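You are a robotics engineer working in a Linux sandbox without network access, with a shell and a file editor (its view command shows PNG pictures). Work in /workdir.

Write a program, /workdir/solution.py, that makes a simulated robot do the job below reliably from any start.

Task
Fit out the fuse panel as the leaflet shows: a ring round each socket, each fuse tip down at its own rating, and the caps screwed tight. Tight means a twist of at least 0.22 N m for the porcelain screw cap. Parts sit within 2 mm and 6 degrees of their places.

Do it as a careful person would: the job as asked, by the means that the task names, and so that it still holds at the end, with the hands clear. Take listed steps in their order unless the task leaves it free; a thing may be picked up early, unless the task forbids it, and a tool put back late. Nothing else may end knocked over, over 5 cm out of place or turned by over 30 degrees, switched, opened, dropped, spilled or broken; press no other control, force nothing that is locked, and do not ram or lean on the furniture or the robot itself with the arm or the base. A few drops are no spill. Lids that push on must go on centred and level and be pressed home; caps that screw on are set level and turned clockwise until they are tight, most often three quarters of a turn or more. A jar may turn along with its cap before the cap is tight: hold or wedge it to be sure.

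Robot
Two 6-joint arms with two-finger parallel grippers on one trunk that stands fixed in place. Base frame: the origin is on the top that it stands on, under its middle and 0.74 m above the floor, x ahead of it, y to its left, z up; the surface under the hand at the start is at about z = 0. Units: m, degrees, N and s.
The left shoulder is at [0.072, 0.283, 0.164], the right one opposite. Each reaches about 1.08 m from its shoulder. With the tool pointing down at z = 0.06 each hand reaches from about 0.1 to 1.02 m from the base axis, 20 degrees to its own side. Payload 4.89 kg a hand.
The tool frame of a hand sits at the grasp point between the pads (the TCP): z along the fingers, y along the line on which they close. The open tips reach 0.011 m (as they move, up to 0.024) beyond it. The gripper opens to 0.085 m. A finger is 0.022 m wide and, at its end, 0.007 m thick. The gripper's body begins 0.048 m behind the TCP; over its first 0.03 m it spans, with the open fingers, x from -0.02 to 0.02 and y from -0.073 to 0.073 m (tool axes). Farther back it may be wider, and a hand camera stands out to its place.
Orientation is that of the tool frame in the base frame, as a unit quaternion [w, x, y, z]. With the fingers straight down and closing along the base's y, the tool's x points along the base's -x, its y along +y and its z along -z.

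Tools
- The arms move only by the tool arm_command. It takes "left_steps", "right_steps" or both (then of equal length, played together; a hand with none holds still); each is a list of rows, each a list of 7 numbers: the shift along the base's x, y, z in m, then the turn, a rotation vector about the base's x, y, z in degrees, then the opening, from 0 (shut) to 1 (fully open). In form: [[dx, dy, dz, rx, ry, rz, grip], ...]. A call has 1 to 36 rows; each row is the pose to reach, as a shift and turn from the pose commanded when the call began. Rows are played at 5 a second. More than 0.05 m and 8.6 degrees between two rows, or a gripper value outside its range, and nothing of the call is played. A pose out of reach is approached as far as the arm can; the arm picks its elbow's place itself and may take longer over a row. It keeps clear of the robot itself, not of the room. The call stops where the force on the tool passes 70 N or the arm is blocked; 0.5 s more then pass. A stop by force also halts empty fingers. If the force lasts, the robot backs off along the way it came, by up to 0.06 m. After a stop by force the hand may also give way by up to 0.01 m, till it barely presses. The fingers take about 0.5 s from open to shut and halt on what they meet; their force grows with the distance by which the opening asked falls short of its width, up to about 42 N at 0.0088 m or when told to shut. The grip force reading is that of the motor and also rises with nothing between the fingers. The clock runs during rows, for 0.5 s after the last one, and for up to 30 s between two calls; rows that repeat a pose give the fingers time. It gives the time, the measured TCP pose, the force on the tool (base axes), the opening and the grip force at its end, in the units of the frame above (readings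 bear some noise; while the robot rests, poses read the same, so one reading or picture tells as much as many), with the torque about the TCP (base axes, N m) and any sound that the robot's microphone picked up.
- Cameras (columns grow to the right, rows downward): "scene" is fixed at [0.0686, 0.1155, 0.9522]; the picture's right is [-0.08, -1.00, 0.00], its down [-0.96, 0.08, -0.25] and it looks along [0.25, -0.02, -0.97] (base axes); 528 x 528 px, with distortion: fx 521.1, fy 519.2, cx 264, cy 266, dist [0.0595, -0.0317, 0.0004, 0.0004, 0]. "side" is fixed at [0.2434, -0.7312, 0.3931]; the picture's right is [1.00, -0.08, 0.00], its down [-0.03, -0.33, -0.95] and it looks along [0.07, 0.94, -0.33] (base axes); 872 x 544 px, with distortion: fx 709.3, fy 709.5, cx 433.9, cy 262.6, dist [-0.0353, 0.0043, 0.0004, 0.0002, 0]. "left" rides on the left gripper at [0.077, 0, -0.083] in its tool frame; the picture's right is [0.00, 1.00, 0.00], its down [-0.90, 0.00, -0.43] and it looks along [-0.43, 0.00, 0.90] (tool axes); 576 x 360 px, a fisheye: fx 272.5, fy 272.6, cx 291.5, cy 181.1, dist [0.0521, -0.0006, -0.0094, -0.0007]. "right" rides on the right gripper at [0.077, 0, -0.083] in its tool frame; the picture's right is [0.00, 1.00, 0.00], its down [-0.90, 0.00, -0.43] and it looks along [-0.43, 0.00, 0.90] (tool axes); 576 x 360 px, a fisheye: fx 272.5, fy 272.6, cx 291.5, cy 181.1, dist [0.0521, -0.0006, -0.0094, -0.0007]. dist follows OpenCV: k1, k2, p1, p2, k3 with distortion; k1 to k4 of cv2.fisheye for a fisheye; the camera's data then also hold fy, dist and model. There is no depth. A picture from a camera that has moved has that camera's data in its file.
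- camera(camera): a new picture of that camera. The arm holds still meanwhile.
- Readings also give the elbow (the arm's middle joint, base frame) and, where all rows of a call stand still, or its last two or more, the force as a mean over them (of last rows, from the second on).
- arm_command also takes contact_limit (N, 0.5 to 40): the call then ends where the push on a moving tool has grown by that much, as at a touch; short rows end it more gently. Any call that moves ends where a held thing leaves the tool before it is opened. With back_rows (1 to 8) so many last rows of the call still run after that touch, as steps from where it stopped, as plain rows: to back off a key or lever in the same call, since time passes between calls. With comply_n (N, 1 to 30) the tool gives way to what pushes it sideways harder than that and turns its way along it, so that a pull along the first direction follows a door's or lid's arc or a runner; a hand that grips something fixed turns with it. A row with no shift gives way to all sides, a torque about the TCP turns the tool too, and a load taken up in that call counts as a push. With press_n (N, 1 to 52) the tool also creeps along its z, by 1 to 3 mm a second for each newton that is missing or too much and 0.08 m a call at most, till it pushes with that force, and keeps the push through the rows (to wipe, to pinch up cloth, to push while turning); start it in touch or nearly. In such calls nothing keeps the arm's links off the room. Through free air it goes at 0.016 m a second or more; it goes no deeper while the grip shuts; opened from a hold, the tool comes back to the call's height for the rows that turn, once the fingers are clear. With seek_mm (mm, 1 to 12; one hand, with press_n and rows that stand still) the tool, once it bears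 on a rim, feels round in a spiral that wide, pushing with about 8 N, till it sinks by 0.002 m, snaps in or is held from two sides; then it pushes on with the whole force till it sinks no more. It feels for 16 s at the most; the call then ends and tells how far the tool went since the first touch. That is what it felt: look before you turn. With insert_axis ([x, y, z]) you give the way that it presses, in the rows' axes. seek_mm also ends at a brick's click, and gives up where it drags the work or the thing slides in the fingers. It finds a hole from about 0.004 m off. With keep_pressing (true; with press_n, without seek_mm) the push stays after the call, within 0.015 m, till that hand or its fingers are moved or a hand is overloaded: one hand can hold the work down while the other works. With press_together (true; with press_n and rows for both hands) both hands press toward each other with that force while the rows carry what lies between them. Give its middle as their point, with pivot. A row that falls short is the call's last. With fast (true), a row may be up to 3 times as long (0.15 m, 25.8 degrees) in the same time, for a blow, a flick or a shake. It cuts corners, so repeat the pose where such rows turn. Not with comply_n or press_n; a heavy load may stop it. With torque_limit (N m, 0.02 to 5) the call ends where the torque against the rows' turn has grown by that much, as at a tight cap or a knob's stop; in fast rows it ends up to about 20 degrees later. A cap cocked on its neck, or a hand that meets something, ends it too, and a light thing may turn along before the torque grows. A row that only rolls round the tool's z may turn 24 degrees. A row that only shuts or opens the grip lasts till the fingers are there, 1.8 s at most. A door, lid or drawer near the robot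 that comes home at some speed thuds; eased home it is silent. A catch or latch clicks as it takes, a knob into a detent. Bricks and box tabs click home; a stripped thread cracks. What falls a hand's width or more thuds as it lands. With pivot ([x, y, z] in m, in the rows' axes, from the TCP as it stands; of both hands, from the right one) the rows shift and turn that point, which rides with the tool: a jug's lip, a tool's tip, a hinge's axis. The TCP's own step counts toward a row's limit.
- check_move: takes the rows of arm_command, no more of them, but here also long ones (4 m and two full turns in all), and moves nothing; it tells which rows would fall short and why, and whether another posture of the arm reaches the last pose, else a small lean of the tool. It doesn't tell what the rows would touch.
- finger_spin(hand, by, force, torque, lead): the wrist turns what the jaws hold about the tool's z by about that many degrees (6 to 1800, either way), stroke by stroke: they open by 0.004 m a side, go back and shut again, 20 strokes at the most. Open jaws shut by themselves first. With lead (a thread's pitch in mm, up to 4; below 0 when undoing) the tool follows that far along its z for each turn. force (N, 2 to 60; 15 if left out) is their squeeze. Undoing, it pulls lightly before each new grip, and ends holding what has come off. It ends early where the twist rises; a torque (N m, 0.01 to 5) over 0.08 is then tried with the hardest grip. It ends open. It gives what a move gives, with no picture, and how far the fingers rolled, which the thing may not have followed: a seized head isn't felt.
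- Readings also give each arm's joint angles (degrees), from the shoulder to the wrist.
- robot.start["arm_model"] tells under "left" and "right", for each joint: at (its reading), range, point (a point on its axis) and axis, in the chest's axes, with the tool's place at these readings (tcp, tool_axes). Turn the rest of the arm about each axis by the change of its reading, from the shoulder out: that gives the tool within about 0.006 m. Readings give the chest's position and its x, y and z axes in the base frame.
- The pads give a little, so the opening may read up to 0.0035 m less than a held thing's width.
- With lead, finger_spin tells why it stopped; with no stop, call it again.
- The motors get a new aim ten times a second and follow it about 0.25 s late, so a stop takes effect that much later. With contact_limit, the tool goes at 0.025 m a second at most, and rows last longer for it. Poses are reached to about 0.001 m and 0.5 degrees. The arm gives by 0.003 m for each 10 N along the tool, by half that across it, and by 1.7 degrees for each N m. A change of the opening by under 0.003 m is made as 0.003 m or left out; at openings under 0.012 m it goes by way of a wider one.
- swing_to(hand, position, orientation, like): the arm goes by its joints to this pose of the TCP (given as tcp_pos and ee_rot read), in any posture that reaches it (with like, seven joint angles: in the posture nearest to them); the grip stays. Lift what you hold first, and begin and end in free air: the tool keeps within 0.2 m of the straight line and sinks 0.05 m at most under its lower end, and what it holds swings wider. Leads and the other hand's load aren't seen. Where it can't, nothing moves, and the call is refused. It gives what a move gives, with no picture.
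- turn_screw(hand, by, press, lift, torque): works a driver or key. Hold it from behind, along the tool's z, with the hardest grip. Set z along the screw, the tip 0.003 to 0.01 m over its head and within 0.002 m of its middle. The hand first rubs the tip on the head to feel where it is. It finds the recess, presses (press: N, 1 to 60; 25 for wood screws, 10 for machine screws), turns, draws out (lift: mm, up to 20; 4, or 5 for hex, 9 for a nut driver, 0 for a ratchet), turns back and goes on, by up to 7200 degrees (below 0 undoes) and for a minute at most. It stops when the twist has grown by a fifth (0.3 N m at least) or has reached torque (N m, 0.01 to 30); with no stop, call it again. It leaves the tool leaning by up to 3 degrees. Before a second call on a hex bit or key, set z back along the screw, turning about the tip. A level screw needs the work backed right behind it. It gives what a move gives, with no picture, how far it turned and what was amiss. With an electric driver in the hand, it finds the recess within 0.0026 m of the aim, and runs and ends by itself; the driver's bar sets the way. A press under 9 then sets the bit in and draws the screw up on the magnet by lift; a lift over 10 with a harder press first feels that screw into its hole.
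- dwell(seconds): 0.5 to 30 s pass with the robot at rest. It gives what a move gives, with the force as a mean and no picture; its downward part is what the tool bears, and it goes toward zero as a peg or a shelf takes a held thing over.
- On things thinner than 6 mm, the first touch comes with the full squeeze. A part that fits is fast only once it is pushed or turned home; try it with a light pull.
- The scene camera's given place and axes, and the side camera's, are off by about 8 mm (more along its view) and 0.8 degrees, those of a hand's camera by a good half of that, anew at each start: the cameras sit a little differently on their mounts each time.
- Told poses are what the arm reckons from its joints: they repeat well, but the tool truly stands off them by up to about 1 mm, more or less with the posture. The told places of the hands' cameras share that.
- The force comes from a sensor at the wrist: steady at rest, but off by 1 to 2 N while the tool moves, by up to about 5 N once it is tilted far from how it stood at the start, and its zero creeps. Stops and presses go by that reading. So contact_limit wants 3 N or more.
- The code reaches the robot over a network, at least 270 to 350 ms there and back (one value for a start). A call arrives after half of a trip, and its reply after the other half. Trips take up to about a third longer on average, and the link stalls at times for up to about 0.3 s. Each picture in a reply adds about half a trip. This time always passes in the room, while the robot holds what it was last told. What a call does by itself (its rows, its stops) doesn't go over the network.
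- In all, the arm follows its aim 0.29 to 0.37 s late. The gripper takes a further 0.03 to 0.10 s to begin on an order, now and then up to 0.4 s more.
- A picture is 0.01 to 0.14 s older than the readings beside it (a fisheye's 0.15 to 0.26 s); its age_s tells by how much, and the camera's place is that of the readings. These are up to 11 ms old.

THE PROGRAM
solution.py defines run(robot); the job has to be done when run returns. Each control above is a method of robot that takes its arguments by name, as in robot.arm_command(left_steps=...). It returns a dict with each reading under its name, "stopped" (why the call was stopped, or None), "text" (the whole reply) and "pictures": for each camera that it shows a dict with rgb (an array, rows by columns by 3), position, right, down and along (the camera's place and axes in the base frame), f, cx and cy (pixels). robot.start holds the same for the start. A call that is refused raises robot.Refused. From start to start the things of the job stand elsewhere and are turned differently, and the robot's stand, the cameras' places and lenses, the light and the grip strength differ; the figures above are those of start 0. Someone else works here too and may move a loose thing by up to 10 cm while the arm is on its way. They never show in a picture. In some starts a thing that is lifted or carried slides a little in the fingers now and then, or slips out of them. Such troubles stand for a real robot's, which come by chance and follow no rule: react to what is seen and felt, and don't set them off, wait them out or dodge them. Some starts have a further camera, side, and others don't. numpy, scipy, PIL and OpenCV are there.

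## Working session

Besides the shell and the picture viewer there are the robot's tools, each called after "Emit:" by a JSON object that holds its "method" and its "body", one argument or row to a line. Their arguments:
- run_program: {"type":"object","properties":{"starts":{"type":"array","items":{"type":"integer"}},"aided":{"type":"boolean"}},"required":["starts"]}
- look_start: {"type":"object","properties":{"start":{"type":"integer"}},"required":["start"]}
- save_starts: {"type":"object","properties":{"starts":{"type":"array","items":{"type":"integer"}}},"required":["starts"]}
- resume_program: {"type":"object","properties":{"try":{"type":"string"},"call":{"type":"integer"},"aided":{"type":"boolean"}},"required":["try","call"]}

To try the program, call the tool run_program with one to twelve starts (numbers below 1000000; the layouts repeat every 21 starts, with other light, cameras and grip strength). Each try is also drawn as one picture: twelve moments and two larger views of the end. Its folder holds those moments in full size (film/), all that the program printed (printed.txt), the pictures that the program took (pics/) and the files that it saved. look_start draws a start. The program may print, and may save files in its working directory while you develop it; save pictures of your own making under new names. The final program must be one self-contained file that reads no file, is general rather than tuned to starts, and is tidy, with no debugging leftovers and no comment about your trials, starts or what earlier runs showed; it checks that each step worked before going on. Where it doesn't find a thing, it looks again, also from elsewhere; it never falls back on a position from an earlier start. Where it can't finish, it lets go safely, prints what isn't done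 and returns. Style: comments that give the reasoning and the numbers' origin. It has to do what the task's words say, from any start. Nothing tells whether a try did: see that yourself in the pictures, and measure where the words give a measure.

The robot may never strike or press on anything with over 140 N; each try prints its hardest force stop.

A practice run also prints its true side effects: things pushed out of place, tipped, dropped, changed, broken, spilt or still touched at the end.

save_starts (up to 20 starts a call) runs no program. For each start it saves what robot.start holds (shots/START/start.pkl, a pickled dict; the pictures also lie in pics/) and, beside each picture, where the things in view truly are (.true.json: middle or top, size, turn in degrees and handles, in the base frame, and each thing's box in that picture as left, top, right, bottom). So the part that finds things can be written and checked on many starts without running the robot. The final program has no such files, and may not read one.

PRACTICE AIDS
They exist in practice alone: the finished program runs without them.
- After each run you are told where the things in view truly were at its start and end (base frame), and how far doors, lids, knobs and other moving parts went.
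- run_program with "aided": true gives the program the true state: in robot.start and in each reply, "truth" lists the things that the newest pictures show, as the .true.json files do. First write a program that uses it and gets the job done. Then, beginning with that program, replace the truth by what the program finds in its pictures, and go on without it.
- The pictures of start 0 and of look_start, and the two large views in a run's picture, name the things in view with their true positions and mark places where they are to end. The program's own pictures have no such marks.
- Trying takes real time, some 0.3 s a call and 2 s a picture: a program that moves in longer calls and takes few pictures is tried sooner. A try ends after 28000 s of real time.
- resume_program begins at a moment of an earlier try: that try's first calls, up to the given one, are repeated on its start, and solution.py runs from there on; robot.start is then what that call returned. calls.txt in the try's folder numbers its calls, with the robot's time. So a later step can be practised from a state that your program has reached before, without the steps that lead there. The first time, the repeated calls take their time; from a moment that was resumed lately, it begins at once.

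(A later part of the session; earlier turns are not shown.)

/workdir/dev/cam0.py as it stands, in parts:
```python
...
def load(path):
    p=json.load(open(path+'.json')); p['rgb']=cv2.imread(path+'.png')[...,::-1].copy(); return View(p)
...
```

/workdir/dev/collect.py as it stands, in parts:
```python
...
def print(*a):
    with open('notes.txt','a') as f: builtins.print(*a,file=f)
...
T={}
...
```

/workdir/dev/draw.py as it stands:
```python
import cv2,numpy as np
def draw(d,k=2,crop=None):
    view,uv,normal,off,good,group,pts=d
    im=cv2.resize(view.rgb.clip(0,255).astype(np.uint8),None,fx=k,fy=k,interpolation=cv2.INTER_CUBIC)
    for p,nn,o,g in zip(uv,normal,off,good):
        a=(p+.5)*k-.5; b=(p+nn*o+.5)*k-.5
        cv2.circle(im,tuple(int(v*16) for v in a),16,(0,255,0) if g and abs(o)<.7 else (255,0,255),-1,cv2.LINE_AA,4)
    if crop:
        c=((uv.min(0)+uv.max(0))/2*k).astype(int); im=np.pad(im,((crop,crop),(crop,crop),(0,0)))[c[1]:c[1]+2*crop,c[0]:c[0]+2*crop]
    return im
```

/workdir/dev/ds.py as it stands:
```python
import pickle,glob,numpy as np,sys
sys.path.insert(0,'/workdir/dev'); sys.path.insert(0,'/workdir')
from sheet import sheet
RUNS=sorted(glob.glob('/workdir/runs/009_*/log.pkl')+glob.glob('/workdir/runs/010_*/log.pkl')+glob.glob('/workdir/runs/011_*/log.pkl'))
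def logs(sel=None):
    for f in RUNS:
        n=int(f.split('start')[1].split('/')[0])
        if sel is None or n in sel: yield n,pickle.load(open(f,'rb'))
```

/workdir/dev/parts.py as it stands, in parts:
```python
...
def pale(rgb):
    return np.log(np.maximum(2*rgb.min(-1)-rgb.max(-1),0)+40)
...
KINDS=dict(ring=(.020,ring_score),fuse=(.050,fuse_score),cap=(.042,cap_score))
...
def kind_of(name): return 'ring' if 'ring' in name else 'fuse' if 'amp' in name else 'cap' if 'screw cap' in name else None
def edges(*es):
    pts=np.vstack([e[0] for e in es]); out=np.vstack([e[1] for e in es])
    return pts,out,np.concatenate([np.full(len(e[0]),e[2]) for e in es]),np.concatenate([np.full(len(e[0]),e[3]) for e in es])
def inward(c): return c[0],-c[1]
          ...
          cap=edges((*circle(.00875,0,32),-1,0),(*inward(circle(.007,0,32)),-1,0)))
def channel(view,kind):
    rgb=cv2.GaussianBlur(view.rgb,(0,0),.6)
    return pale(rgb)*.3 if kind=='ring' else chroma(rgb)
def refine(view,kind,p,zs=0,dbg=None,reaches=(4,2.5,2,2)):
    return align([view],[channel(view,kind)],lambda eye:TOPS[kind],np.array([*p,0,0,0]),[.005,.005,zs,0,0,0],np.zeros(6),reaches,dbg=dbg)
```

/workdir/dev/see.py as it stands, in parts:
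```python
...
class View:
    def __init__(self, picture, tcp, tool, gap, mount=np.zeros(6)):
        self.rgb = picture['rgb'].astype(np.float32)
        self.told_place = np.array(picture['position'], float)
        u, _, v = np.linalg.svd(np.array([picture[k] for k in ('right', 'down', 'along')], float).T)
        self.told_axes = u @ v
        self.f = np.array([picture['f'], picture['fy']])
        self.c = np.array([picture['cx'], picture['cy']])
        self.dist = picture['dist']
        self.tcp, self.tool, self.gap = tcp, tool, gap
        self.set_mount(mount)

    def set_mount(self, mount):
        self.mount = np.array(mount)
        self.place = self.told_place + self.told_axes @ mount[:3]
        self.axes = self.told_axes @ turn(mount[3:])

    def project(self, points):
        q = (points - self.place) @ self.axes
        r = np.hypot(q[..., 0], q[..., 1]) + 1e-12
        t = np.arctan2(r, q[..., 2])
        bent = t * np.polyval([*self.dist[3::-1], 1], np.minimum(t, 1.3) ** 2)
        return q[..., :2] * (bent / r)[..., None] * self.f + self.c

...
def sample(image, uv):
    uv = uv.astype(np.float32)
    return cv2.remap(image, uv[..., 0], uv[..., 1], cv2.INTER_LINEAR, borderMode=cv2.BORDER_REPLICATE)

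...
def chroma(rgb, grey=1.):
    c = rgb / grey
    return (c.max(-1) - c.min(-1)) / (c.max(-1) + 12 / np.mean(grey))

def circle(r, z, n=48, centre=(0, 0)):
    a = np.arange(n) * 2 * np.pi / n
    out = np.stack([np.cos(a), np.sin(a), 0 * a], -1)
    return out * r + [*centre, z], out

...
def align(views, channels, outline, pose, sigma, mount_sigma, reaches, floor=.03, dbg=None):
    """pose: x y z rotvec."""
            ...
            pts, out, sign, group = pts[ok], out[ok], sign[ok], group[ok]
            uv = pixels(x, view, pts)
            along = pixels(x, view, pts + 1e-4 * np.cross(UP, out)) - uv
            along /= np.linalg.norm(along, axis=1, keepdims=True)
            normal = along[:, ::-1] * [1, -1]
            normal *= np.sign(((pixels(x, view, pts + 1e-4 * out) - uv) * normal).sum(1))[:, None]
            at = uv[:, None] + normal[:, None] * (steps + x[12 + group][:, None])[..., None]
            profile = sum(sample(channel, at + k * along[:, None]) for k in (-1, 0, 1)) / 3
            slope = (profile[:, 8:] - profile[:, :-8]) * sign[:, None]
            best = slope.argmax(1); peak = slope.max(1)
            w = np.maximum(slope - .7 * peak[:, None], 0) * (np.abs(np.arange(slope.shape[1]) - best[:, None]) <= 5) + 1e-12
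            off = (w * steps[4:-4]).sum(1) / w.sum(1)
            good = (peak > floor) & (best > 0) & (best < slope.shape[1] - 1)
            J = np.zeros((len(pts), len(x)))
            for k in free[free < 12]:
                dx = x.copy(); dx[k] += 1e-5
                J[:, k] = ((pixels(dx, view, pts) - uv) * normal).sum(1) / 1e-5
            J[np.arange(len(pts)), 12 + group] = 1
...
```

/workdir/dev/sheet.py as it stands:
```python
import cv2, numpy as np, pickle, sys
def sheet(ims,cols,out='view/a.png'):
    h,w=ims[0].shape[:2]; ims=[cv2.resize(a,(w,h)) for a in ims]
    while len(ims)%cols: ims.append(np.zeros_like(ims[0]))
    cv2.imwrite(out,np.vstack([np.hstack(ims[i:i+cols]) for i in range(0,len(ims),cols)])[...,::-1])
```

```bash
cd /workdir && cat > /tmp/a.py <<'E'
import sys; sys.path.insert(0,'dev')
from cal import *
from parts import *
np.set_printoptions(precision=2,suppress=True,linewidth=200)
C=pickle.load(open('dev/cal.pkl','rb'))
A={}
for n,L in logs():
    for i,e in enumerate(L):
        if not e['tag'].startswith(('pre','grip')): continue
        v=View(e['pic'],e['pos'],e['R'],e['gap'],C[n,e['side']][6:12]); k=kind_of(e['tag'])
        t=min([t for t in e['truth'] if t['name']==e['tag'].split(' ',1)[1]],key=lambda t:np.linalg.norm((t['centre']-e['pos'])[:2]))
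        c=np.array(t['centre'])+[0,0,KINDS[k][0]/2]
        if np.linalg.norm((c-e['pos'])[:2])>.005 or abs(e['R'][2,2])<.999 or (k=='fuse' and 'ten' not in e['tag']) or c[2]<.022: continue
        x,fr,m=refine(v,k,c,reaches=(8,5,3,2))
        h=.032 if k=='ring' else .02
        g=np.linspace(-h,h,400); X,Y=np.meshgrid(g,g)
        if e['tag'][0]=='p': P=x[:3]+X[...,None]*e['R'][:,1]-Y[...,None]*e['R'][:,0]
        else: P=x[:3]+X[...,None]*e['R'][:,1]*1.4-(Y[...,None]*1.4-h*.5)*e['R'][:,0]
        A.setdefault((e['tag'][0],k),[]).append(sample(v.rgb,v.project(P)))
ims=[np.mean(A[p,k],0).astype(np.uint8) for p in 'pg' for k in KINDS]
sheet(ims,3)
for k,h in (('ring',.032),('fuse',.02),('cap',.02)):
    m=np.mean(A['p',k],0); g=np.linspace(-h,h,400)*1000
    for nm,ch in (('chroma',chroma(m)),('pale',pale(m)*.3)):
      for ax,pr in (('x',ch[198:202].mean(0)),('y',ch[:,198:202].mean(1))):
        d=cv2.GaussianBlur(np.gradient(pr,g)[None],(0,0),2)[0]; a=np.abs(d); pk=[i for i in range(3,397) if a[i]==a[i-3:i+4].max() and a[i]>.03]
        print(k,nm,ax,[(round(float(g[i]),1),round(float(d[i]),2)) for i in pk])
E
time python /tmp/a.py
```

```text
ring chroma x [(-24.3, -0.21), (-23.2, 0.08), (-16.8, -0.05), (-15.6, 0.07), (-11.8, 0.08), (11.5, -0.07), (15.3, -0.1), (16.3, 0.06), (22.5, -0.05), (24.1, 0.23)]
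ring chroma y [(-29.1, -0.08), (-25.1, -0.12), (-23.8, 0.06), (-16.9, -0.05), (-15.6, 0.15), (6.2, -0.12), (14.8, 0.03), (24.5, 0.27), (28.8, -0.22), (30.2, 0.15)]
ring pale x [(-24.1, 0.18), (-21.9, 0.05), (-16.0, -0.13), (-11.9, -0.07), (11.8, 0.07), (15.8, 0.13), (24.1, -0.23)]
ring pale y [(-29.1, 0.06), (-24.8, 0.13), (-21.6, 0.04), (-16.0, -0.19), (6.3, 0.08), (16.0, 0.11), (24.1, -0.27), (28.6, 0.2), (30.9, -0.05)]
fuse chroma x [(-10.5, -0.26), (-9.4, 0.09), (-7.5, -0.04), (-5.2, 0.32), (5.2, -0.32), (9.3, -0.06), (10.5, 0.24)]
fuse chroma y [(-18.0, -0.2), (-15.5, 0.25), (-13.8, -0.32), (-7.9, -0.04), (-5.2, 0.29), (5.2, -0.28), (8.7, 0.2)]
fuse pale x [(-10.7, 0.22), (-7.0, 0.05), (-5.0, -0.47), (5.0, 0.48), (7.0, -0.04), (10.6, -0.23)]
fuse pale y [(-17.5, 0.22), (-16.0, -0.26), (-13.6, 0.41), (-8.7, -0.03), (-7.4, 0.09), (-5.0, -0.44), (4.9, 0.44), (8.8, -0.22)]
cap chroma x [(-16.7, -0.24), (-15.1, 0.06), (-8.7, 0.28), (-6.2, -0.41), (-5.2, 0.07), (5.3, -0.08), (6.3, 0.41), (8.7, -0.28), (15.4, -0.07), (16.6, 0.27)]
cap chroma y [(-8.7, 0.17), (-6.9, -0.3), (-5.9, 0.07), (4.5, -0.08), (5.5, 0.37), (8.6, -0.24), (14.4, -0.06), (15.8, 0.26)]
cap pale x [(-16.8, 0.25), (-8.6, -0.41), (-6.4, 0.2), (6.5, -0.2), (8.6, 0.41), (16.7, -0.23)]
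cap pale y [(-8.6, -0.26), (-6.9, 0.11), (5.7, -0.17), (8.4, 0.3), (15.6, -0.28)]
real	0m13.818s
user	0m13.055s
sys	0m1.214s
```

View /workdir/view/a.png

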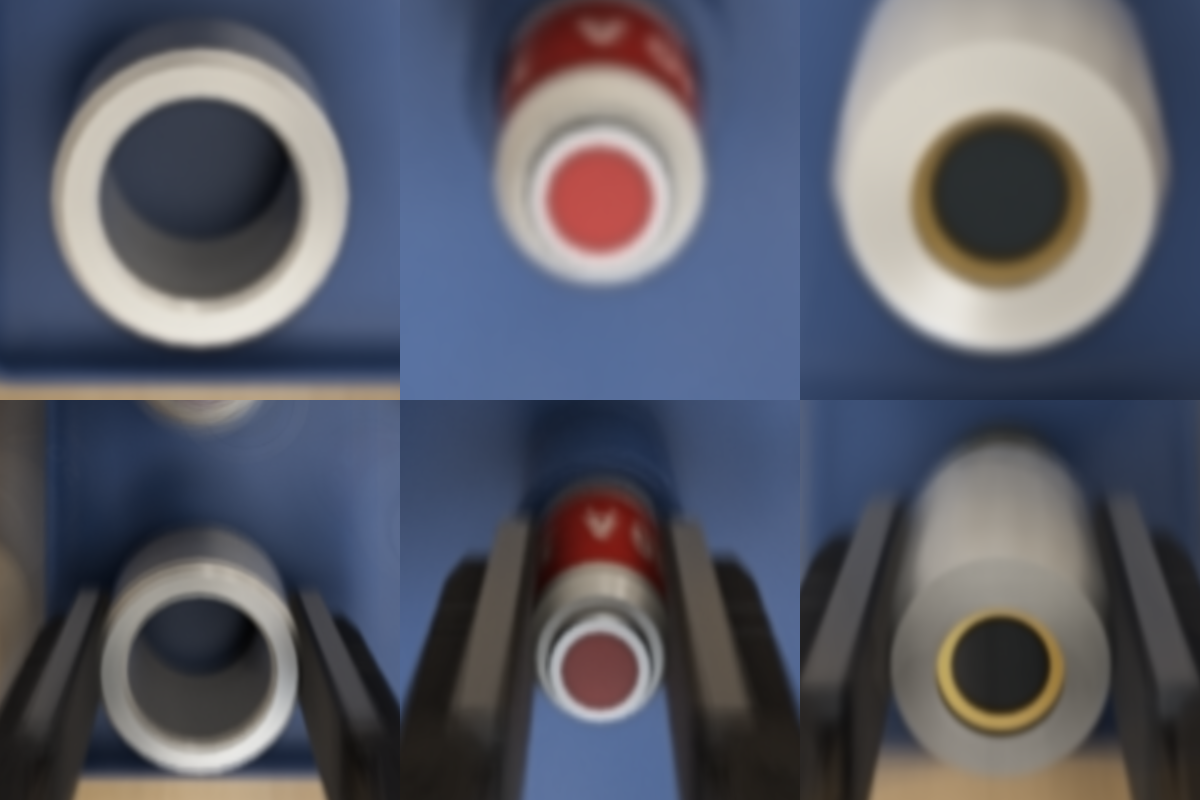

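```bash
cd /workdir && python - <<'E'
s=open('dev/see.py').read()
s=s.replace("""            slope = (profile[:, 8:] - profile[:, :-8]) * sign[:, None]
""","""            slope = profile[:, 8:] - profile[:, :-8]
            slope = np.linalg.norm(slope, axis=2) if slope.ndim == 3 else slope * sign[:, None]
""")
open('dev/see.py','w').write(s)
s=open('dev/parts.py').read()
a=s.index('TOPS='); b=s.index('def channel')
s=s[:a]+'''TOPS=dict(ring=edges((*circle(.0238,-.0008),-1,0),(*inward(circle(.0162,-.0002)),-1,0)),
          fuse=edges((*circle(.0054,0,32),-1,0)),
          cap=edges((*circle(.0086,0,32),-1,0),(*inward(circle(.0064,-.0011,32)),-1,0)))
'''+s[b:]
open('dev/parts.py','w').write(s)
E
cat > /tmp/a.py <<'E'
import sys; sys.path.insert(0,'dev')
from cal import *
from parts import *
from draw import draw
np.set_printoptions(precision=2,suppress=True,linewidth=170)
C=pickle.load(open('dev/cal.pkl','rb'))
R={}
for n,L in logs():
    for i,e in enumerate(L):
        if not e['tag'].startswith('pre') or L[i+1]['tag'][:4]!='grip' or L[i+2]['tag'][:4]!='over': continue
        V=[View(e['pic'],e['pos'],e['R'],e['gap'],C[n,e['side']][6:12]) for e in L[i:i+3]]; k=kind_of(e['tag'])
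        t=min([t for t in e['truth'] if t['name']==e['tag'][4:]],key=lambda t:np.linalg.norm((t['centre']-e['pos'])[:2]))
        c=np.array(t['centre'])+[0,0,KINDS[k][0]/2]
        x,fr,m=refine(V[0],k,c); xz=refine(V[0],k,x[:3],.01)[0]
        g=V[1]; x1,fr1,m=refine(g,k,x[:3],reaches=(8,5,3,2)); x1z=refine(g,k,x1[:3],.01)[0]
        p0=(x[:3]-g.tcp)@g.tool; p1=(x1[:3]-g.tcp)@g.tool; o=V[2]
        x2,fr2,m=refine(o,k,o.tcp+o.tool@p1,reaches=(5,3,2)); p2=(x2[:3]-o.tcp)@o.tool
        R.setdefault(k+('b' if c[2]<.022 else ''),[]).append([fr,fr1,fr2,x[12],x1[12],(xz[2]-c[2])*1000,(x1z[2]-c[2])*1000,(p1-p0)[0]*1000,p1[1]*1000,*(p2-p1)[:2]*1000])
print('fr fr1 fr2 b0 b1 dz0 dz1 dx(grip-pre) y(grip) dx,dy(over-grip)')
for k,a in R.items(): a=np.array(a); print(k,len(a),'\n mean',a.mean(0),'\n sd  ',a.std(0),'\n min ',a.min(0),'\n max ',a.max(0))
E
time python /tmp/a.py
```

```text
fr fr1 fr2 b0 b1 dz0 dz1 dx(grip-pre) y(grip) dx,dy(over-grip)
ringb 18 
 mean [ 0.93  0.8   0.63  0.18  0.13  0.57  0.36  0.12  0.04 -0.02  0.33] 
 sd   [0.03 0.08 0.06 0.1  0.36 0.27 0.46 0.38 0.98 1.07 1.13] 
 min  [ 0.86  0.48  0.51 -0.03 -1.35 -0.11 -0.11 -1.01 -1.34 -2.26 -1.98] 
 max  [1.   0.86 0.71 0.34 0.37 1.05 1.96 0.72 1.62 1.52 1.79]
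ring 39 
 mean [ 0.84  0.69  0.63  0.61 -0.27  1.65  0.39 -0.08  0.09  0.21  0.13] 
 sd   [0.1  0.17 0.08 0.17 0.74 0.51 0.8  0.57 1.05 1.32 1.07] 
 min  [ 0.67  0.39  0.35  0.33 -1.48  0.77 -2.43 -1.13 -1.31 -2.07 -2.  ] 
 max  [1.   0.91 0.79 1.01 0.43 2.77 1.98 0.86 2.16 3.03 2.01]
fuse 57 
 mean [ 1.    1.    0.98 -0.33 -0.45 -1.45 -1.7  -0.14 -0.13 -0.12  0.42] 
 sd   [0.   0.   0.06 0.13 0.14 0.52 0.52 0.24 0.88 1.04 0.86] 
 min  [ 1.    1.    0.72 -0.64 -0.8  -2.59 -2.95 -0.95 -1.4  -2.16 -1.49] 
 max  [ 1.    1.    1.   -0.09 -0.08 -0.49 -0.54  0.46  1.76  1.98  1.83]
cap 55 
 mean [ 0.99  0.87  0.73  0.1   0.51 -0.    0.6  -0.14 -0.15  0.6   0.06] 
 sd   [0.02 0.06 0.17 0.17 0.28 1.13 0.84 0.35 0.88 1.79 1.53] 
 min  [ 0.92  0.7   0.2  -0.44 -0.54 -2.96 -2.09 -1.18 -1.93 -2.85 -3.09] 
 max  [1.   0.98 1.   0.43 1.04 1.93 2.33 0.96 1.51 3.18 2.7 ]
real	0m29.366s
user	0m29.065s
sys	0m0.400s
```

```bash
cd /workdir && cat > /tmp/a.py <<'E'
import sys; sys.path.insert(0,'dev')
from cal import *
from parts import *
np.set_printoptions(precision=2,suppress=True,linewidth=170)
for n,L in logs([20,47]):
    for e in L[:14]+L[35:42]:
        v=View(e['pic'],e['pos'],e['R'],e['gap'])
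        print(n,e['tag'][:12].ljust(12),(v.place-v.tcp)@v.tool*1000,Rotation.from_matrix(v.tool.T@v.axes).as_rotvec(degrees=True),e['pic'].get('age_s'))
E
time python /tmp/a.py
```

```text
20 survey       [ 76.6    1.03 -83.64] [-19.97 -19.85  88.41] 0.23
20 calib        [ 77.79   0.82 -83.29] [-20.04 -20.07  88.32] 0.217
20 calib        [ 75.78   1.04 -83.47] [-19.87 -19.99  88.4 ] 0.218
20 calib        [ 76.27  -1.54 -83.4 ] [-20.07 -19.94  88.31] 0.213
20 survey       [ 75.9    0.47 -83.49] [-20.13 -19.92  88.43] 0.212
20 pre porcelai [ 75.78  -0.9  -83.11] [-19.94 -19.97  88.41] 0.243
20 grip porcela [ 75.77  -1.07 -83.33] [-19.99 -19.93  88.32] 0.242
20 over porcela [ 75.18   0.66 -83.31] [-19.95 -19.88  88.22] 0.223
20 down porcela [ 75.63   0.91 -83.61] [-19.93 -19.87  88.35] 0.216
20 done porcela [ 75.79   0.97 -84.14] [-19.89 -20.01  88.3 ] 0.227
20 pre porcelai [ 75.94  -0.2  -83.39] [-19.97 -20.06  88.41] 0.241
20 grip porcela [ 75.64  -0.31 -83.29] [-20.   -20.04  88.26] 0.22
20 over porcela [ 75.36   0.98 -82.95] [-19.98 -20.2   88.35] 0.223
20 down porcela [ 75.69   0.92 -83.48] [-19.92 -19.91  88.37] 0.218
20 survey       [ 75.63  -0.8  -83.86] [-19.82 -20.09  88.35] 0.182
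20 calib        [ 77.29  -1.22 -83.46] [-19.9  -20.02  88.43] 0.178
20 calib        [ 75.17  -0.29 -83.79] [-19.98 -20.03  88.29] 0.185
20 calib        [ 76.87   1.32 -83.58] [-19.95 -19.89  88.29] 0.182
20 survey       [ 75.81  -0.03 -83.5 ] [-19.93 -20.3   88.29] 0.186
20 pre porcelai [ 75.74   0.29 -83.53] [-20.03 -20.04  88.24] 0.18
20 grip porcela [ 75.8    1.04 -83.6 ] [-20.01 -19.98  88.33] 0.175
47 survey       [ 75.73   0.73 -83.25] [-20.09 -19.87  88.41] 0.205
47 calib        [ 76.72   1.47 -83.37] [-20.02 -19.95  88.24] 0.21
47 calib        [ 75.71  -0.43 -83.73] [-20.07 -20.03  88.34] 0.204
47 calib        [ 77.7   -0.84 -83.12] [-19.88 -19.98  88.29] 0.207
47 survey       [ 75.48  -0.55 -82.92] [-20.23 -19.96  88.34] 0.204
47 pre porcelai [ 77.29  -0.87 -83.16] [-19.94 -20.09  88.42] 0.198
47 grip porcela [ 77.11  -1.02 -83.27] [-19.92 -20.14  88.33] 0.197
47 over porcela [ 75.65  -0.14 -82.84] [-20.18 -20.17  88.37] 0.214
47 down porcela [ 75.46  -0.11 -83.31] [-20.06 -20.08  88.37] 0.216
47 done porcela [ 75.32   0.28 -83.39] [-19.89 -20.03  88.38] 0.198
47 pre porcelai [ 76.32  -1.15 -83.29] [-19.99 -20.13  88.32] 0.207
47 grip porcela [ 76.6   -1.16 -83.2 ] [-19.97 -20.05  88.32] 0.192
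47 over porcela [ 75.44  -0.12 -83.35] [-20.06 -20.04  88.25] 0.185
47 down porcela [ 75.61  -0.55 -83.27] [-20.21 -20.01  88.35] 0.191
47 survey       [ 77.16  -0.85 -83.35] [-19.91 -20.19  88.29] 0.183
47 calib        [ 78.16   0.3  -83.54] [-19.95 -20.11  88.44] 0.178
47 calib        [ 76.51  -1.43 -83.54] [-20.02 -19.95  88.4 ] 0.181
47 calib        [ 76.06   0.67 -83.2 ] [-19.98 -19.95  88.17] 0.188
47 survey       [ 76.86  -0.69 -83.3 ] [-20.01 -20.14  88.33] 0.198
47 pre porcelai [ 75.78  -0.42 -83.31] [-20.01 -19.99  88.33] 0.19
47 grip porcela [ 75.96  -0.94 -83.51] [-20.01 -19.88  88.35] 0.18
real	0m0.561s
user	0m0.674s
sys	0m0.079s
```

```bash
cd /workdir && cat > /tmp/a.py <<'E'
import sys; sys.path.insert(0,'dev')
from cal import *
from parts import *
np.set_printoptions(precision=2,suppress=True,linewidth=170)
C=pickle.load(open('dev/cal.pkl','rb'))
A=[];B=[]
for n,L in logs():
  for side in ('right','left'):
    es=[e for e in L if e['side']==side]; V=[View(e['pic'],e['pos'],e['R'],e['gap']) for e in es]
    M=np.array([(v.place-v.tcp)@v.tool for v in V]); m0=np.array([.0765,0,-.0834])
    D=np.array([v.place-v.tcp-v.tool@m0 for v in V])*1000
    t=[t for t in es[0]['truth'] if t['name']=='fuse panel'][0]; err=(C[n,side][:2]-t['centre'][:2])*1000
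    A.append([*D[1:4].mean(0)[:2],*err])
    if n in (20,47,1): print(n,side,'cal',*D[:4],'err',err,'\n   ',*D[4:9])
    for e,v,d in zip(es,V,D):
        if e['tag'].startswith('over'):
            t=min([t for t in e['truth'] if t['name']==e['tag'][5:]],key=lambda t:np.linalg.norm((t['centre']-e['pos'])))
            B.append([(t['centre']-v.tcp)@v.tool[:,1]*1000,d@v.tool[:,1]])
A=np.array(A); B=np.array(B)
print('panel err vs d: slope',np.polyfit(A[:,:2].ravel(),A[:,2:].ravel(),1),'sd err',A[:,2:].std(),'sd err-d',(A[:,2:]-A[:,:2]).std(),'sd d',A[:,:2].std())
print('true held y - told tcp y: sd',B[:,0].std(),'slope vs d',np.polyfit(B[:,1],B[:,0],1))
E
time python /tmp/a.py
```

```text
20 right cal [-0.1   1.03  0.24] [ 0.22  1.52 -0.12] [-0.2   1.25  0.07] [0.47 1.48 0.  ] err [0.2  1.06] 
    [0.28 0.7  0.09] [ 0.2   1.15 -0.22] [ 0.33  1.25 -0.  ] [0.54 1.37 0.05] [0.02 1.25 0.31]
20 left cal [ 0.87 -0.8   0.45] [ 0.71 -1.27  0.06] [ 0.67 -1.19  0.38] [ 0.83 -1.09  0.18] err [ 1.91 -1.09] 
    [ 0.58 -0.37  0.1 ] [ 0.29 -0.75  0.13] [ 1.04 -0.7   0.2 ] [ 0.59 -1.41 -0.1 ] [ 0.67 -1.24  0.2 ]
1 right cal [ 0.17  0.73 -0.15] [ 0.8   1.42 -0.28] [0.11 0.85 0.22] [ 0.89  0.87 -0.3 ] err [0.64 1.16] 
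    [0.19 0.53 0.06] [ 0.75  0.44 -0.58] [0.45 0.54 0.22] [ 0.07  0.73 -0.03] [ 0.06  0.66 -0.05]
1 left cal [-0.27 -0.88 -0.25] [-0.33 -1.35  0.06] [ 0.11 -0.58  0.12] [ 0.64 -0.8  -0.13] err [ 0.2  -0.62] 
    [ 0.48 -0.43  0.05] [ 0.5  -0.65 -0.42] [ 0.4  -0.55  0.08] [ 0.29 -1.63  0.02] [ 0.55 -1.1  -0.05]
47 right cal [ 0.77  0.73 -0.15] [ 1.26  0.8  -0.03] [0.86 0.24 0.33] [ 1.45  0.23 -0.28] err [2.08 0.66] 
    [ 1.16  0.04 -0.48] [ 1.17 -0.13 -0.24] [ 1.19  0.1  -0.11] [ 0.8   0.33 -0.56] [ 0.95  0.44 -0.09]
47 left cal [-0.67 -0.85 -0.05] [-1.06 -1.31  0.13] [-1.09 -0.93  0.14] [-0.17 -0.78 -0.2 ] err [-0.16 -1.87] 
    [-0.66 -0.41 -0.09] [-0.42 -0.72 -0.09] [-0.94 -0.54  0.12] [-0.06 -1.5  -0.28] [-0.49 -1.59 -0.16]
panel err vs d: slope [1.05 0.16] sd err 1.015358932741297 sd err-d 0.5102594735548277 sd d 0.8342619243859646
true held y - told tcp y: sd 0.4358532217865224 slope vs d [0.01 0.05]
real	0m1.547s
user	0m1.147s
sys	0m0.493s
```

```bash
cd /workdir && python - <<'E'
s=open('dev/see.py').read()
s=s.replace("""        self.told_place = np.array(picture['position'], float)
""","")
s=s.replace("""        self.tcp, self.tool, self.gap = tcp, tool, gap
""","""        a = np.radians(25.5)
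        N = np.array([[0, 1, 0], [-np.cos(a), 0, -np.sin(a)], [-np.sin(a), 0, np.cos(a)]]).T
        self.told_tool = tool
        tool = self.told_axes @ N.T
        self.told_place = tcp + tool @ [.0765, 0, -.0834]
        self.tcp, self.tool, self.gap = tcp, tool, gap
""")
open('dev/see.py','w').write(s)
E
cat > /tmp/b.py <<'E'
import sys; sys.path.insert(0,'dev')
from cal import *
np.set_printoptions(precision=3,suppress=True,linewidth=170)
for n,L in logs():
  s=''
  for side in ('right','left'):
    V=[View(e['pic'],e['pos'],e['R'],e['gap']) for e in L if e['side']==side]
    a=np.array([Rotation.from_matrix(v.told_tool.T@v.tool).as_rotvec(degrees=True) for v in V]); s+=' %s %s'%(a.mean(0),a.std(0))
  if n<14: print(n,s)
E
python /tmp/b.py; python dev/cal.py > /tmp/cal.txt; head -8 /tmp/cal.txt; python - <<'E'
import sys; sys.path.insert(0,'/workdir/dev')
from ds import *
C=pickle.load(open('/workdir/dev/cal.pkl','rb')); E=[]
for n,L in logs():
    t=[t for t in L[0]['truth'] if t['name']=='fuse panel'][0]; E.append([*(C[n,'right'][:2]-t['centre'][:2]),*(C[n,'left'][:2]-t['centre'][:2])])
print(np.mean(E,0)*1000,np.std(E,0)*1000)
E
```

```text
1  [ 0.076  0.065 -0.075] [0.109 0.08  0.08 ] [ 0.03  -0.015 -0.085] [0.111 0.149 0.038]
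10  [0.012 0.008 0.045] [0.074 0.068 0.1  ] [0.042 0.011 0.035] [0.094 0.07  0.073]
13  [-0.039  0.05  -0.013] [0.086 0.091 0.058] [ 0.023  0.021 -0.025] [0.113 0.097 0.104]
2  [-0.017 -0.013  0.017] [0.069 0.06  0.056] [-0.003  0.017  0.004] [0.09  0.055 0.062]
8  [ 0.032  0.046 -0.001] [0.069 0.066 0.07 ] [ 0.009  0.003 -0.027] [0.093 0.074 0.053]
20 r 0.78 930 [ 0.  -0.2] -0.2 [6.1 1.9 3.9] [0.38 0.35 0.24] [-0.56  0.31 -0.56] | [-0.1 -0.1 -0.1  0.3 -0.2] [ 0.07  0.04 -0.05]
20 l 0.66 749 [1.  0.2] 0.2 [-0.2 -1.6 -2.8] [-0.53 -0.06 -0.24] [-0.78  0.22  0.53] | [ 0.  -0.1 -0.   0.3 -0.2] [ 0.07  0.   -0.01]
1 r 0.82 955 [0.1 0.4] -0.0 [ 0.5 -6.5  7.7] [0.02 0.69 0.42] [-0.57  0.31 -0.39] | [-0.  -0.1 -0.   0.1 -0.3] [ 0.02  0.01 -0.  ]
1 l 0.68 740 [-0.1  0.5] 0.1 [0.2 4.5 2.8] [ 0.06  0.09 -0.05] [-0.51  0.28  0.59] | [ 0.   0.1 -0.   0.1  0.2] [ 0.02  0.01 -0.02]
10 r 0.81 910 [-0.1 -0.3] 0.3 [ 1.   1.4 -1. ] [-0.09 -0.01 -0.24] [-0.72  0.32 -0.56] | [ 0.1 -0.   0.   0.  -0.1] [ 0.   -0.   -0.05]
10 l 0.68 766 [-0.5 -0.2] 1.1 [ 1.8  0.9 -0.3] [-0.12  0.53 -0.74] [-0.53  0.33  0.72] | [ 0.1 -0.  -0.2  0.2 -0.2] [0.03 0.02 0.11]
13 r 0.82 957 [-0.1  0.5] -0.4 [1.  3.6 2.9] [-0.01 -0.57  0.11] [-0.56  0.25 -0.43] | [-0.1 -0.  -0.   0.2 -0.3] [ 0.03  0.01 -0.04]
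13 l 0.59 681 [-0.1  0.1] 0.3 [-0.2 -6.   3.5] [0.05 0.49 0.02] [-0.55  0.34 -1.31] | [ 0.   0.   0.1 -0.   0. ] [-0.01 -0.01 -0.04]
[0.12685864 0.12995021 0.09450539 0.11050957] [0.46179964 0.43060172 0.51283341 0.46814877]
```

```bash
cd /workdir && cat > dev/cons.py <<'E'
import sys; sys.path.insert(0,'dev')
from cal import *
from parts import *
from draw import draw
np.set_printoptions(precision=2,suppress=True,linewidth=170)
C=pickle.load(open('dev/cal.pkl','rb'))
R={}
for n,L in logs():
    for i,e in enumerate(L):
        if not e['tag'].startswith('pre') or L[i+1]['tag'][:4]!='grip' or L[i+2]['tag'][:4]!='over': continue
        V=[View(e['pic'],e['pos'],e['R'],e['gap'],C[n,e['side']][6:12]) for e in L[i:i+3]]; k=kind_of(e['tag'])
        t=min([t for t in e['truth'] if t['name']==e['tag'][4:]],key=lambda t:np.linalg.norm((t['centre']-e['pos'])[:2]))
        c=np.array(t['centre'])+[0,0,KINDS[k][0]/2]
        x,fr,m=refine(V[0],k,c); xz=refine(V[0],k,x[:3],.01)[0]
        g=V[1]; x1,fr1,m=refine(g,k,x[:3],reaches=(8,5,3,2)); x1z=refine(g,k,x1[:3],.01)[0]
        p0=(x[:3]-g.tcp)@g.tool; p1=(x1[:3]-g.tcp)@g.tool; o=V[2]
        x2,fr2,m=refine(o,k,o.tcp+o.tool@p1,reaches=(5,3,2)); p2=(x2[:3]-o.tcp)@o.tool
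        R.setdefault(k+('b' if c[2]<.022 else ''),[]).append([fr,fr1,fr2,x[12],x1[12],(xz[2]-c[2])*1000,(x1z[2]-c[2])*1000,(p1-p0)[0]*1000,p1[1]*1000,*(p2-p1)[:2]*1000,*((x[:3]-c)@g.tool)[:2]*1000])
print('fr fr1 fr2 b0 b1 dz0 dz1 dx(grip-pre) y(grip) dx,dy(over-grip) pre-truth')
for k,a in R.items(): a=np.array(a); print(k,len(a),'\n mean',a.mean(0),'\n sd  ',a.std(0),'\n min ',a.min(0),'\n max ',a.max(0))
E
python dev/cons.py
```

```text
fr fr1 fr2 b0 b1 dz0 dz1 dx(grip-pre) y(grip) dx,dy(over-grip) pre-truth
ringb 18 
 mean [ 0.93  0.8   0.62  0.18  0.13  0.57  0.35  0.17  0.24  0.15 -0.04  0.39  0.09] 
 sd   [0.03 0.08 0.06 0.1  0.36 0.28 0.44 0.29 0.25 0.29 0.16 0.44 0.55] 
 min  [ 0.88  0.48  0.49 -0.02 -1.33  0.08 -0.38 -0.59 -0.08 -0.26 -0.57 -0.28 -1.24] 
 max  [1.   0.86 0.7  0.34 0.39 1.06 1.78 0.7  1.06 1.22 0.23 1.33 1.3 ]
ring 39 
 mean [ 0.83  0.7   0.64  0.6  -0.28  1.7   0.44 -0.02  0.36  0.57 -0.18  0.11  0.07] 
 sd   [0.11 0.18 0.06 0.17 0.75 0.5  0.88 0.54 0.32 0.62 0.28 0.37 0.49] 
 min  [ 0.6   0.36  0.51  0.32 -1.49  0.96 -2.74 -1.17 -0.02  0.06 -0.87 -0.6  -2.02] 
 max  [1.   0.89 0.81 1.06 0.42 3.02 2.28 0.74 1.02 1.87 0.18 0.91 0.85]
fuse 57 
 mean [ 1.    1.    0.97 -0.33 -0.45 -1.46 -1.68 -0.15  0.11  0.08  0.   -0.38 -0.02] 
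 sd   [0.   0.   0.06 0.13 0.14 0.52 0.53 0.25 0.21 0.19 0.06 0.38 0.47] 
 min  [ 1.    1.    0.72 -0.65 -0.81 -2.63 -2.96 -0.81 -0.31 -0.27 -0.09 -1.18 -1.44] 
 max  [ 1.    1.    1.   -0.09 -0.1  -0.52 -0.45  0.38  0.5   1.31  0.2   0.52  0.89]
cap 55 
 mean [ 0.99  0.87  0.74  0.1   0.51 -0.02  0.62 -0.18 -0.1   0.01 -0.02  0.04 -0.03] 
 sd   [0.02 0.07 0.15 0.17 0.27 1.2  0.92 0.34 0.18 0.2  0.18 0.49 0.55] 
 min  [ 0.92  0.7   0.44 -0.45 -0.54 -3.37 -2.35 -1.06 -0.4  -0.53 -0.53 -1.13 -1.07] 
 max  [1.   1.   1.   0.43 1.03 2.34 2.17 0.72 0.49 0.56 0.54 0.97 1.73]
```

```bash
cd /workdir && cat >> dev/parts.py <<'E'
import copy
DOWN=np.diag([-1.,1.,-1.])
def in_hand(view):
    v=copy.copy(view); H=view.tool@DOWN
    v.told_place=(view.told_place-view.tcp)@H; v.told_axes=H.T@view.told_axes; v.tcp=np.zeros(3); v.tool=DOWN; v.set_mount(view.mount); return v
def arc(r,z,side,n=64,lim=.45,inw=False):
    p,o=circle(r,z,n); k=-o[:,0]*side>lim
    return p[k],o[k]*(-1 if inw else 1)
HELD=dict(ring=edges((*arc(.024,-.0195,1),0,0),(*arc(.016,-.0005,1,inw=True),0,1),(*arc(.016,-.0195,-1,lim=.75,n=96,inw=True),0,2),(*arc(.0232,-.0006,-1),0,3)),
  fuse=edges((*circle(.0054,0,32),-1,0),(*arc(.0107,-.0095,1,inw=True),-1,0),(*arc(.0107,-.0275,1),-1,0)),
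  cap=edges((*circle(.0086,0,32),-1,0),(*inward(circle(.0064,-.0011,32)),-1,0)))
def held_channel(v,k):
    rgb=cv2.GaussianBlur(v.rgb,(0,0),.6)
    return np.log(rgb+20)*.3 if k=='ring' else chroma(rgb)
E
cat > /tmp/a.py <<'E'
import sys; sys.path.insert(0,'dev')
from cal import *
from parts import *
from draw import draw
np.set_printoptions(precision=2,suppress=True,linewidth=170)
C=pickle.load(open('dev/cal.pkl','rb'))
R={}; ims=[]
for n,L in logs():
    for i,e in enumerate(L):
        if not e['tag'].startswith('pre') or L[i+1]['tag'][:4]!='grip' or L[i+2]['tag'][:4]!='over': continue
        V=[View(e['pic'],e['pos'],e['R'],e['gap'],C[n,e['side']][6:12]) for e in L[i:i+4]]; k=kind_of(e['tag'])
        t=min([t for t in e['truth'] if t['name']==e['tag'][4:]],key=lambda t:np.linalg.norm((t['centre']-e['pos'])[:2]))
        c=np.array(t['centre'])+[0,0,KINDS[k][0]/2]
        x,fr,m=refine(V[0],k,c); g=V[1]; H=g.tool@DOWN; p0=(x[:3]-g.tcp)@H; p0[1]=0; r0=Rotation.from_matrix(H.T).as_rotvec()*0; r0[1]=np.arcsin(H[2,0])
        for j in (1,2,3):
            v=in_hand(V[j]); dbg=[]
            x1,fr1,m=align([v],[held_channel(v,k)],lambda eye:HELD[k],np.array([*p0,*r0]),[0,.0005,0,0,0,0],np.zeros(6),(4,),floor=.015,dbg=dbg)
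            view,uv,normal,off,good,group,pts=dbg[-1]
            for z in np.unique(pts[:,2].round(5)):
              for sd in (-1,1):
                s=good&(pts[:,2].round(5)==z)&(pts[:,0]*sd>.002)
                if s.sum()>2: R.setdefault((k,float(z),sd,j),[]).append([np.median(off[s]),good[(pts[:,2].round(5)==z)].mean()])
            if n in(47,51,10) and j==2 and i in (10,15,20,23,26,40,41,42): ims.append(draw(dbg[-1],3,150))
for k in sorted(R): a=np.array(R[k]); print(k,len(a),'med %.2f iqr %.2f %.2f good %.2f'%(np.median(a[:,0]),*np.percentile(a[:,0],[15,85]),a[:,1].mean()))
sheet(ims[:12],6)
E
python /tmp/a.py
```

```text
('cap', -0.0011, -1, 1) 55 med 1.03 iqr 0.41 1.91 good 1.00
('cap', -0.0011, -1, 2) 55 med 0.79 iqr 0.01 1.35 good 0.95
('cap', -0.0011, -1, 3) 55 med 0.91 iqr -0.05 1.65 good 0.93
('cap', -0.0011, 1, 1) 55 med 0.32 iqr -0.26 0.85 good 1.00
('cap', -0.0011, 1, 2) 53 med -0.04 iqr -1.38 0.60 good 0.97
('cap', -0.0011, 1, 3) 51 med -0.38 iqr -1.87 0.27 good 0.97
('cap', 0.0, -1, 1) 55 med 0.45 iqr -0.11 1.01 good 1.00
('cap', 0.0, -1, 2) 55 med 0.73 iqr -0.20 1.37 good 0.99
('cap', 0.0, -1, 3) 54 med 0.91 iqr -0.32 1.77 good 0.99
('cap', 0.0, 1, 1) 55 med 0.69 iqr 0.13 1.38 good 1.00
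('cap', 0.0, 1, 2) 55 med 0.82 iqr 0.15 1.39 good 0.99
('cap', 0.0, 1, 3) 55 med 0.99 iqr 0.44 1.46 good 0.98
('fuse', -0.0275, -1, 1) 57 med -3.06 iqr -3.30 -2.69 good 0.90
('fuse', -0.0275, -1, 2) 56 med -3.20 iqr -3.39 -2.94 good 0.78
('fuse', -0.0275, -1, 3) 57 med -3.08 iqr -3.35 -1.44 good 0.58
('fuse', -0.0095, -1, 1) 57 med 3.12 iqr 2.78 3.28 good 0.77
('fuse', -0.0095, -1, 2) 57 med 3.13 iqr 2.78 3.25 good 0.78
('fuse', -0.0095, -1, 3) 57 med 3.12 iqr 2.74 3.25 good 0.77
('fuse', 0.0, -1, 1) 57 med -0.75 iqr -1.20 -0.22 good 1.00
('fuse', 0.0, -1, 2) 57 med -0.12 iqr -0.90 0.44 good 1.00
('fuse', 0.0, -1, 3) 57 med -0.25 iqr -0.82 0.29 good 1.00
('fuse', 0.0, 1, 1) 57 med -0.18 iqr -0.77 0.18 good 1.00
('fuse', 0.0, 1, 2) 57 med 0.09 iqr -0.71 0.76 good 1.00
('fuse', 0.0, 1, 3) 57 med -0.07 iqr -0.64 0.54 good 1.00
('ring', -0.0195, -1, 1) 57 med -1.88 iqr -2.41 -1.36 good 1.00
('ring', -0.0195, -1, 2) 57 med -1.49 iqr -2.09 -0.98 good 0.95
('ring', -0.0195, -1, 3) 57 med -1.54 iqr -2.19 -1.03 good 0.89
('ring', -0.0195, 1, 1) 57 med -2.01 iqr -2.58 -1.62 good 1.00
('ring', -0.0195, 1, 2) 57 med -2.31 iqr -2.62 -1.71 good 0.95
('ring', -0.0195, 1, 3) 57 med -0.19 iqr -1.32 1.20 good 0.89
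('ring', -0.0006, 1, 1) 57 med 0.35 iqr -0.03 0.71 good 1.00
('ring', -0.0006, 1, 2) 57 med 0.20 iqr -0.32 0.86 good 0.94
('ring', -0.0006, 1, 3) 57 med 0.25 iqr -0.25 0.64 good 0.92
('ring', -0.0005, -1, 1) 57 med -0.73 iqr -1.27 -0.04 good 1.00
('ring', -0.0005, -1, 2) 57 med -1.29 iqr -1.96 -0.56 good 0.97
('ring', -0.0005, -1, 3) 57 med -1.16 iqr -1.89 -0.29 good 0.96
```

View /workdir/view/a.png

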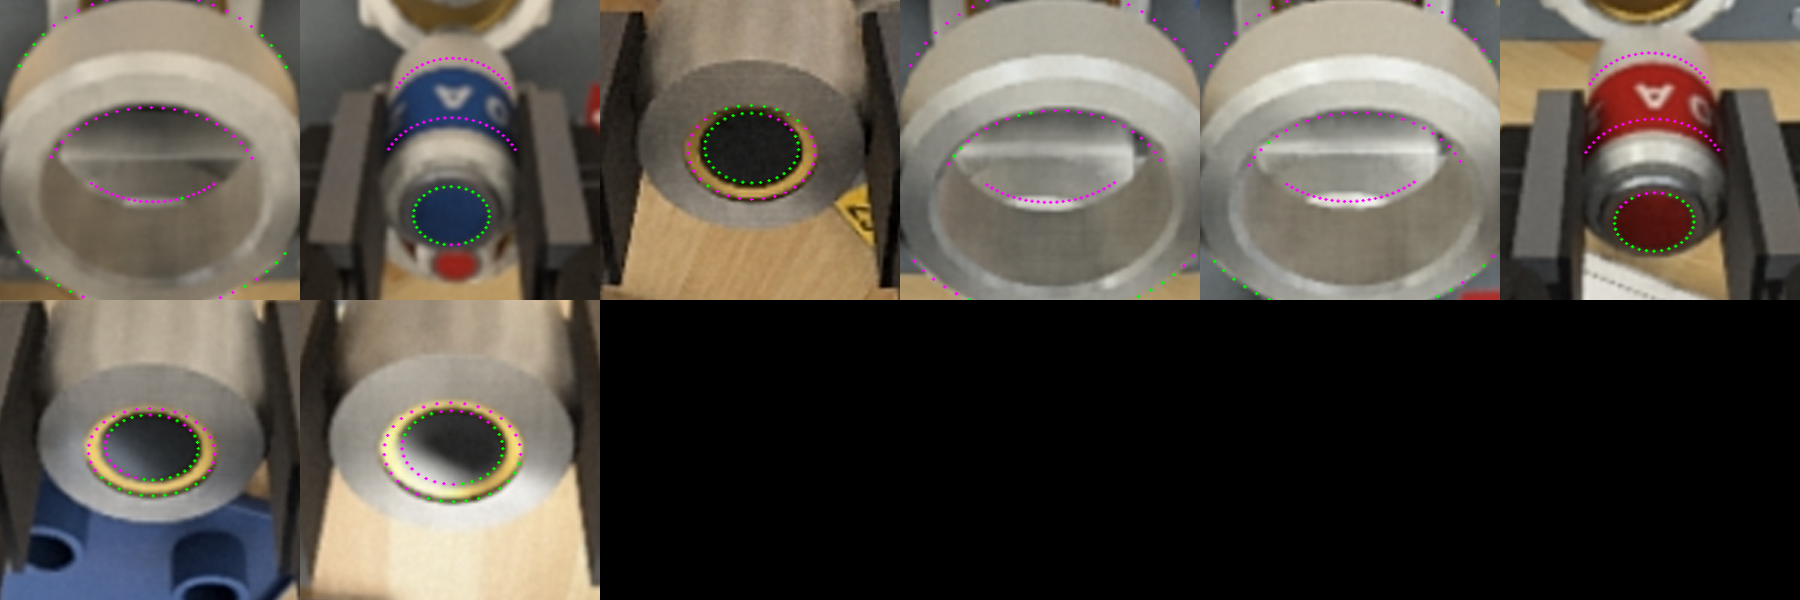

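```bash
cd /workdir && python - <<'E'
s=open('dev/parts.py').read()
a=s.index('HELD='); b=s.index('def held_channel')
s=s[:a]+'''HELD=dict(ring=edges((*arc(.024,-.018,1),0,0),(*arc(.0165,-.0005,1,inw=True),0,0),(*arc(.0165,-.0182,-1,lim=.75,n=96,inw=True),0,0),(*arc(.0233,-.0006,-1),0,0)),
  fuse=edges((*circle(.0053,0,32),-1,0),(*arc(.0107,-.0074,1,inw=True),-1,0),(*arc(.0107,-.0245,1),-1,0)),
  cap=edges((*circle(.0086,0,32),-1,0),(*inward(circle(.0064,-.0011,32)),-1,0)))
'''+s[b:]
open('dev/parts.py','w').write(s)
s=open('/tmp/a.py').read()
s=s.replace("            view,uv,normal","""            x2,fr2,m=align([v],[held_channel(v,k)],lambda eye:HELD[k],np.array([*p0,*r0]),[.003,.0005,.003,0,.1,0],np.zeros(6),(3,2,2),floor=.015)
            Q.setdefault((k,j),[]).append([*(x2[:3]-p0)*1000,np.degrees(x2[4]-r0[1]),x2[12],fr2])
            view,uv,normal""").replace("R={};","R={}; Q={};").replace("for k in sorted(R): a","for k in sorted(Q): a=np.array(Q[k]); print(k,'mean',a.mean(0),'sd',a.std(0),'maxdev',np.abs(a-a.mean(0)).max(0))\nfor k in sorted(R):\n if k[3]==2: a")
open('/tmp/a.py','w').write(s)
E
python /tmp/a.py
```

```text
('cap', 1) mean [-0.8  -0.08  1.04  1.07  0.55  0.93] sd [0.64 0.15 0.61 0.59 0.28 0.05] maxdev [1.92 0.5  2.03 1.35 1.06 0.13]
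('cap', 2) mean [-1.11 -0.11  1.35 -0.33  0.35  0.83] sd [0.53 0.16 0.5  1.46 0.33 0.13] maxdev [1.46 0.56 1.02 3.74 0.68 0.33]
('cap', 3) mean [-1.09 -0.13  1.41 -1.03  0.31  0.77] sd [0.64 0.18 0.54 2.11 0.38 0.17] maxdev [1.74 0.58 1.37 4.49 1.02 0.57]
('fuse', 1) mean [ 1.48  0.12 -1.47  1.16  0.03  0.98] sd [0.56 0.19 0.59 0.73 0.18 0.03] maxdev [1.42 0.47 1.49 1.69 0.41 0.16]
('fuse', 2) mean [ 1.1   0.12 -1.13 -0.26  0.2   0.98] sd [0.55 0.19 0.6  0.73 0.33 0.04] maxdev [1.25 0.44 1.24 1.57 0.76 0.23]
('fuse', 3) mean [ 1.2   0.12 -1.25 -0.34  0.16  0.94] sd [0.5  0.19 0.53 1.16 0.32 0.06] maxdev [1.06 0.44 1.15 3.33 0.78 0.12]
('ring', 1) mean [ 0.84  0.13 -1.02 -0.35  0.33  0.96] sd [0.32 0.17 0.28 0.27 0.12 0.04] maxdev [0.87 0.43 0.88 0.67 0.36 0.16]
('ring', 2) mean [ 0.34  0.13 -0.5  -0.24  0.04  0.81] sd [0.33 0.14 0.35 0.44 0.16 0.06] maxdev [0.78 0.32 1.04 1.21 0.36 0.16]
('ring', 3) mean [ 0.    0.12  0.33  0.13 -0.34  0.67] sd [0.71 0.16 0.95 1.06 0.37 0.08] maxdev [1.85 0.41 2.42 5.61 0.77 0.31]
('cap', -0.0011, -1, 2) 55 med 0.79 iqr 0.01 1.35 good 0.95
('cap', -0.0011, 1, 2) 53 med -0.04 iqr -1.38 0.60 good 0.97
('cap', 0.0, -1, 2) 55 med 0.73 iqr -0.20 1.37 good 0.99
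('cap', 0.0, 1, 2) 55 med 0.82 iqr 0.15 1.39 good 0.99
('fuse', -0.0245, -1, 2) 57 med -0.67 iqr -1.12 -0.30 good 1.00
('fuse', -0.0074, -1, 2) 57 med 0.93 iqr 0.36 1.46 good 0.99
('fuse', 0.0, -1, 2) 57 med 0.07 iqr -0.71 0.66 good 1.00
('fuse', 0.0, 1, 2) 57 med 0.25 iqr -0.54 0.95 good 1.00
('ring', -0.0182, 1, 2) 57 med 0.14 iqr -0.40 0.53 good 0.97
('ring', -0.018, -1, 2) 57 med -0.27 iqr -0.78 0.31 good 0.95
('ring', -0.0006, 1, 2) 57 med 0.04 iqr -0.48 0.70 good 0.95
('ring', -0.0005, -1, 2) 57 med -0.20 iqr -1.02 0.53 good 0.98
```

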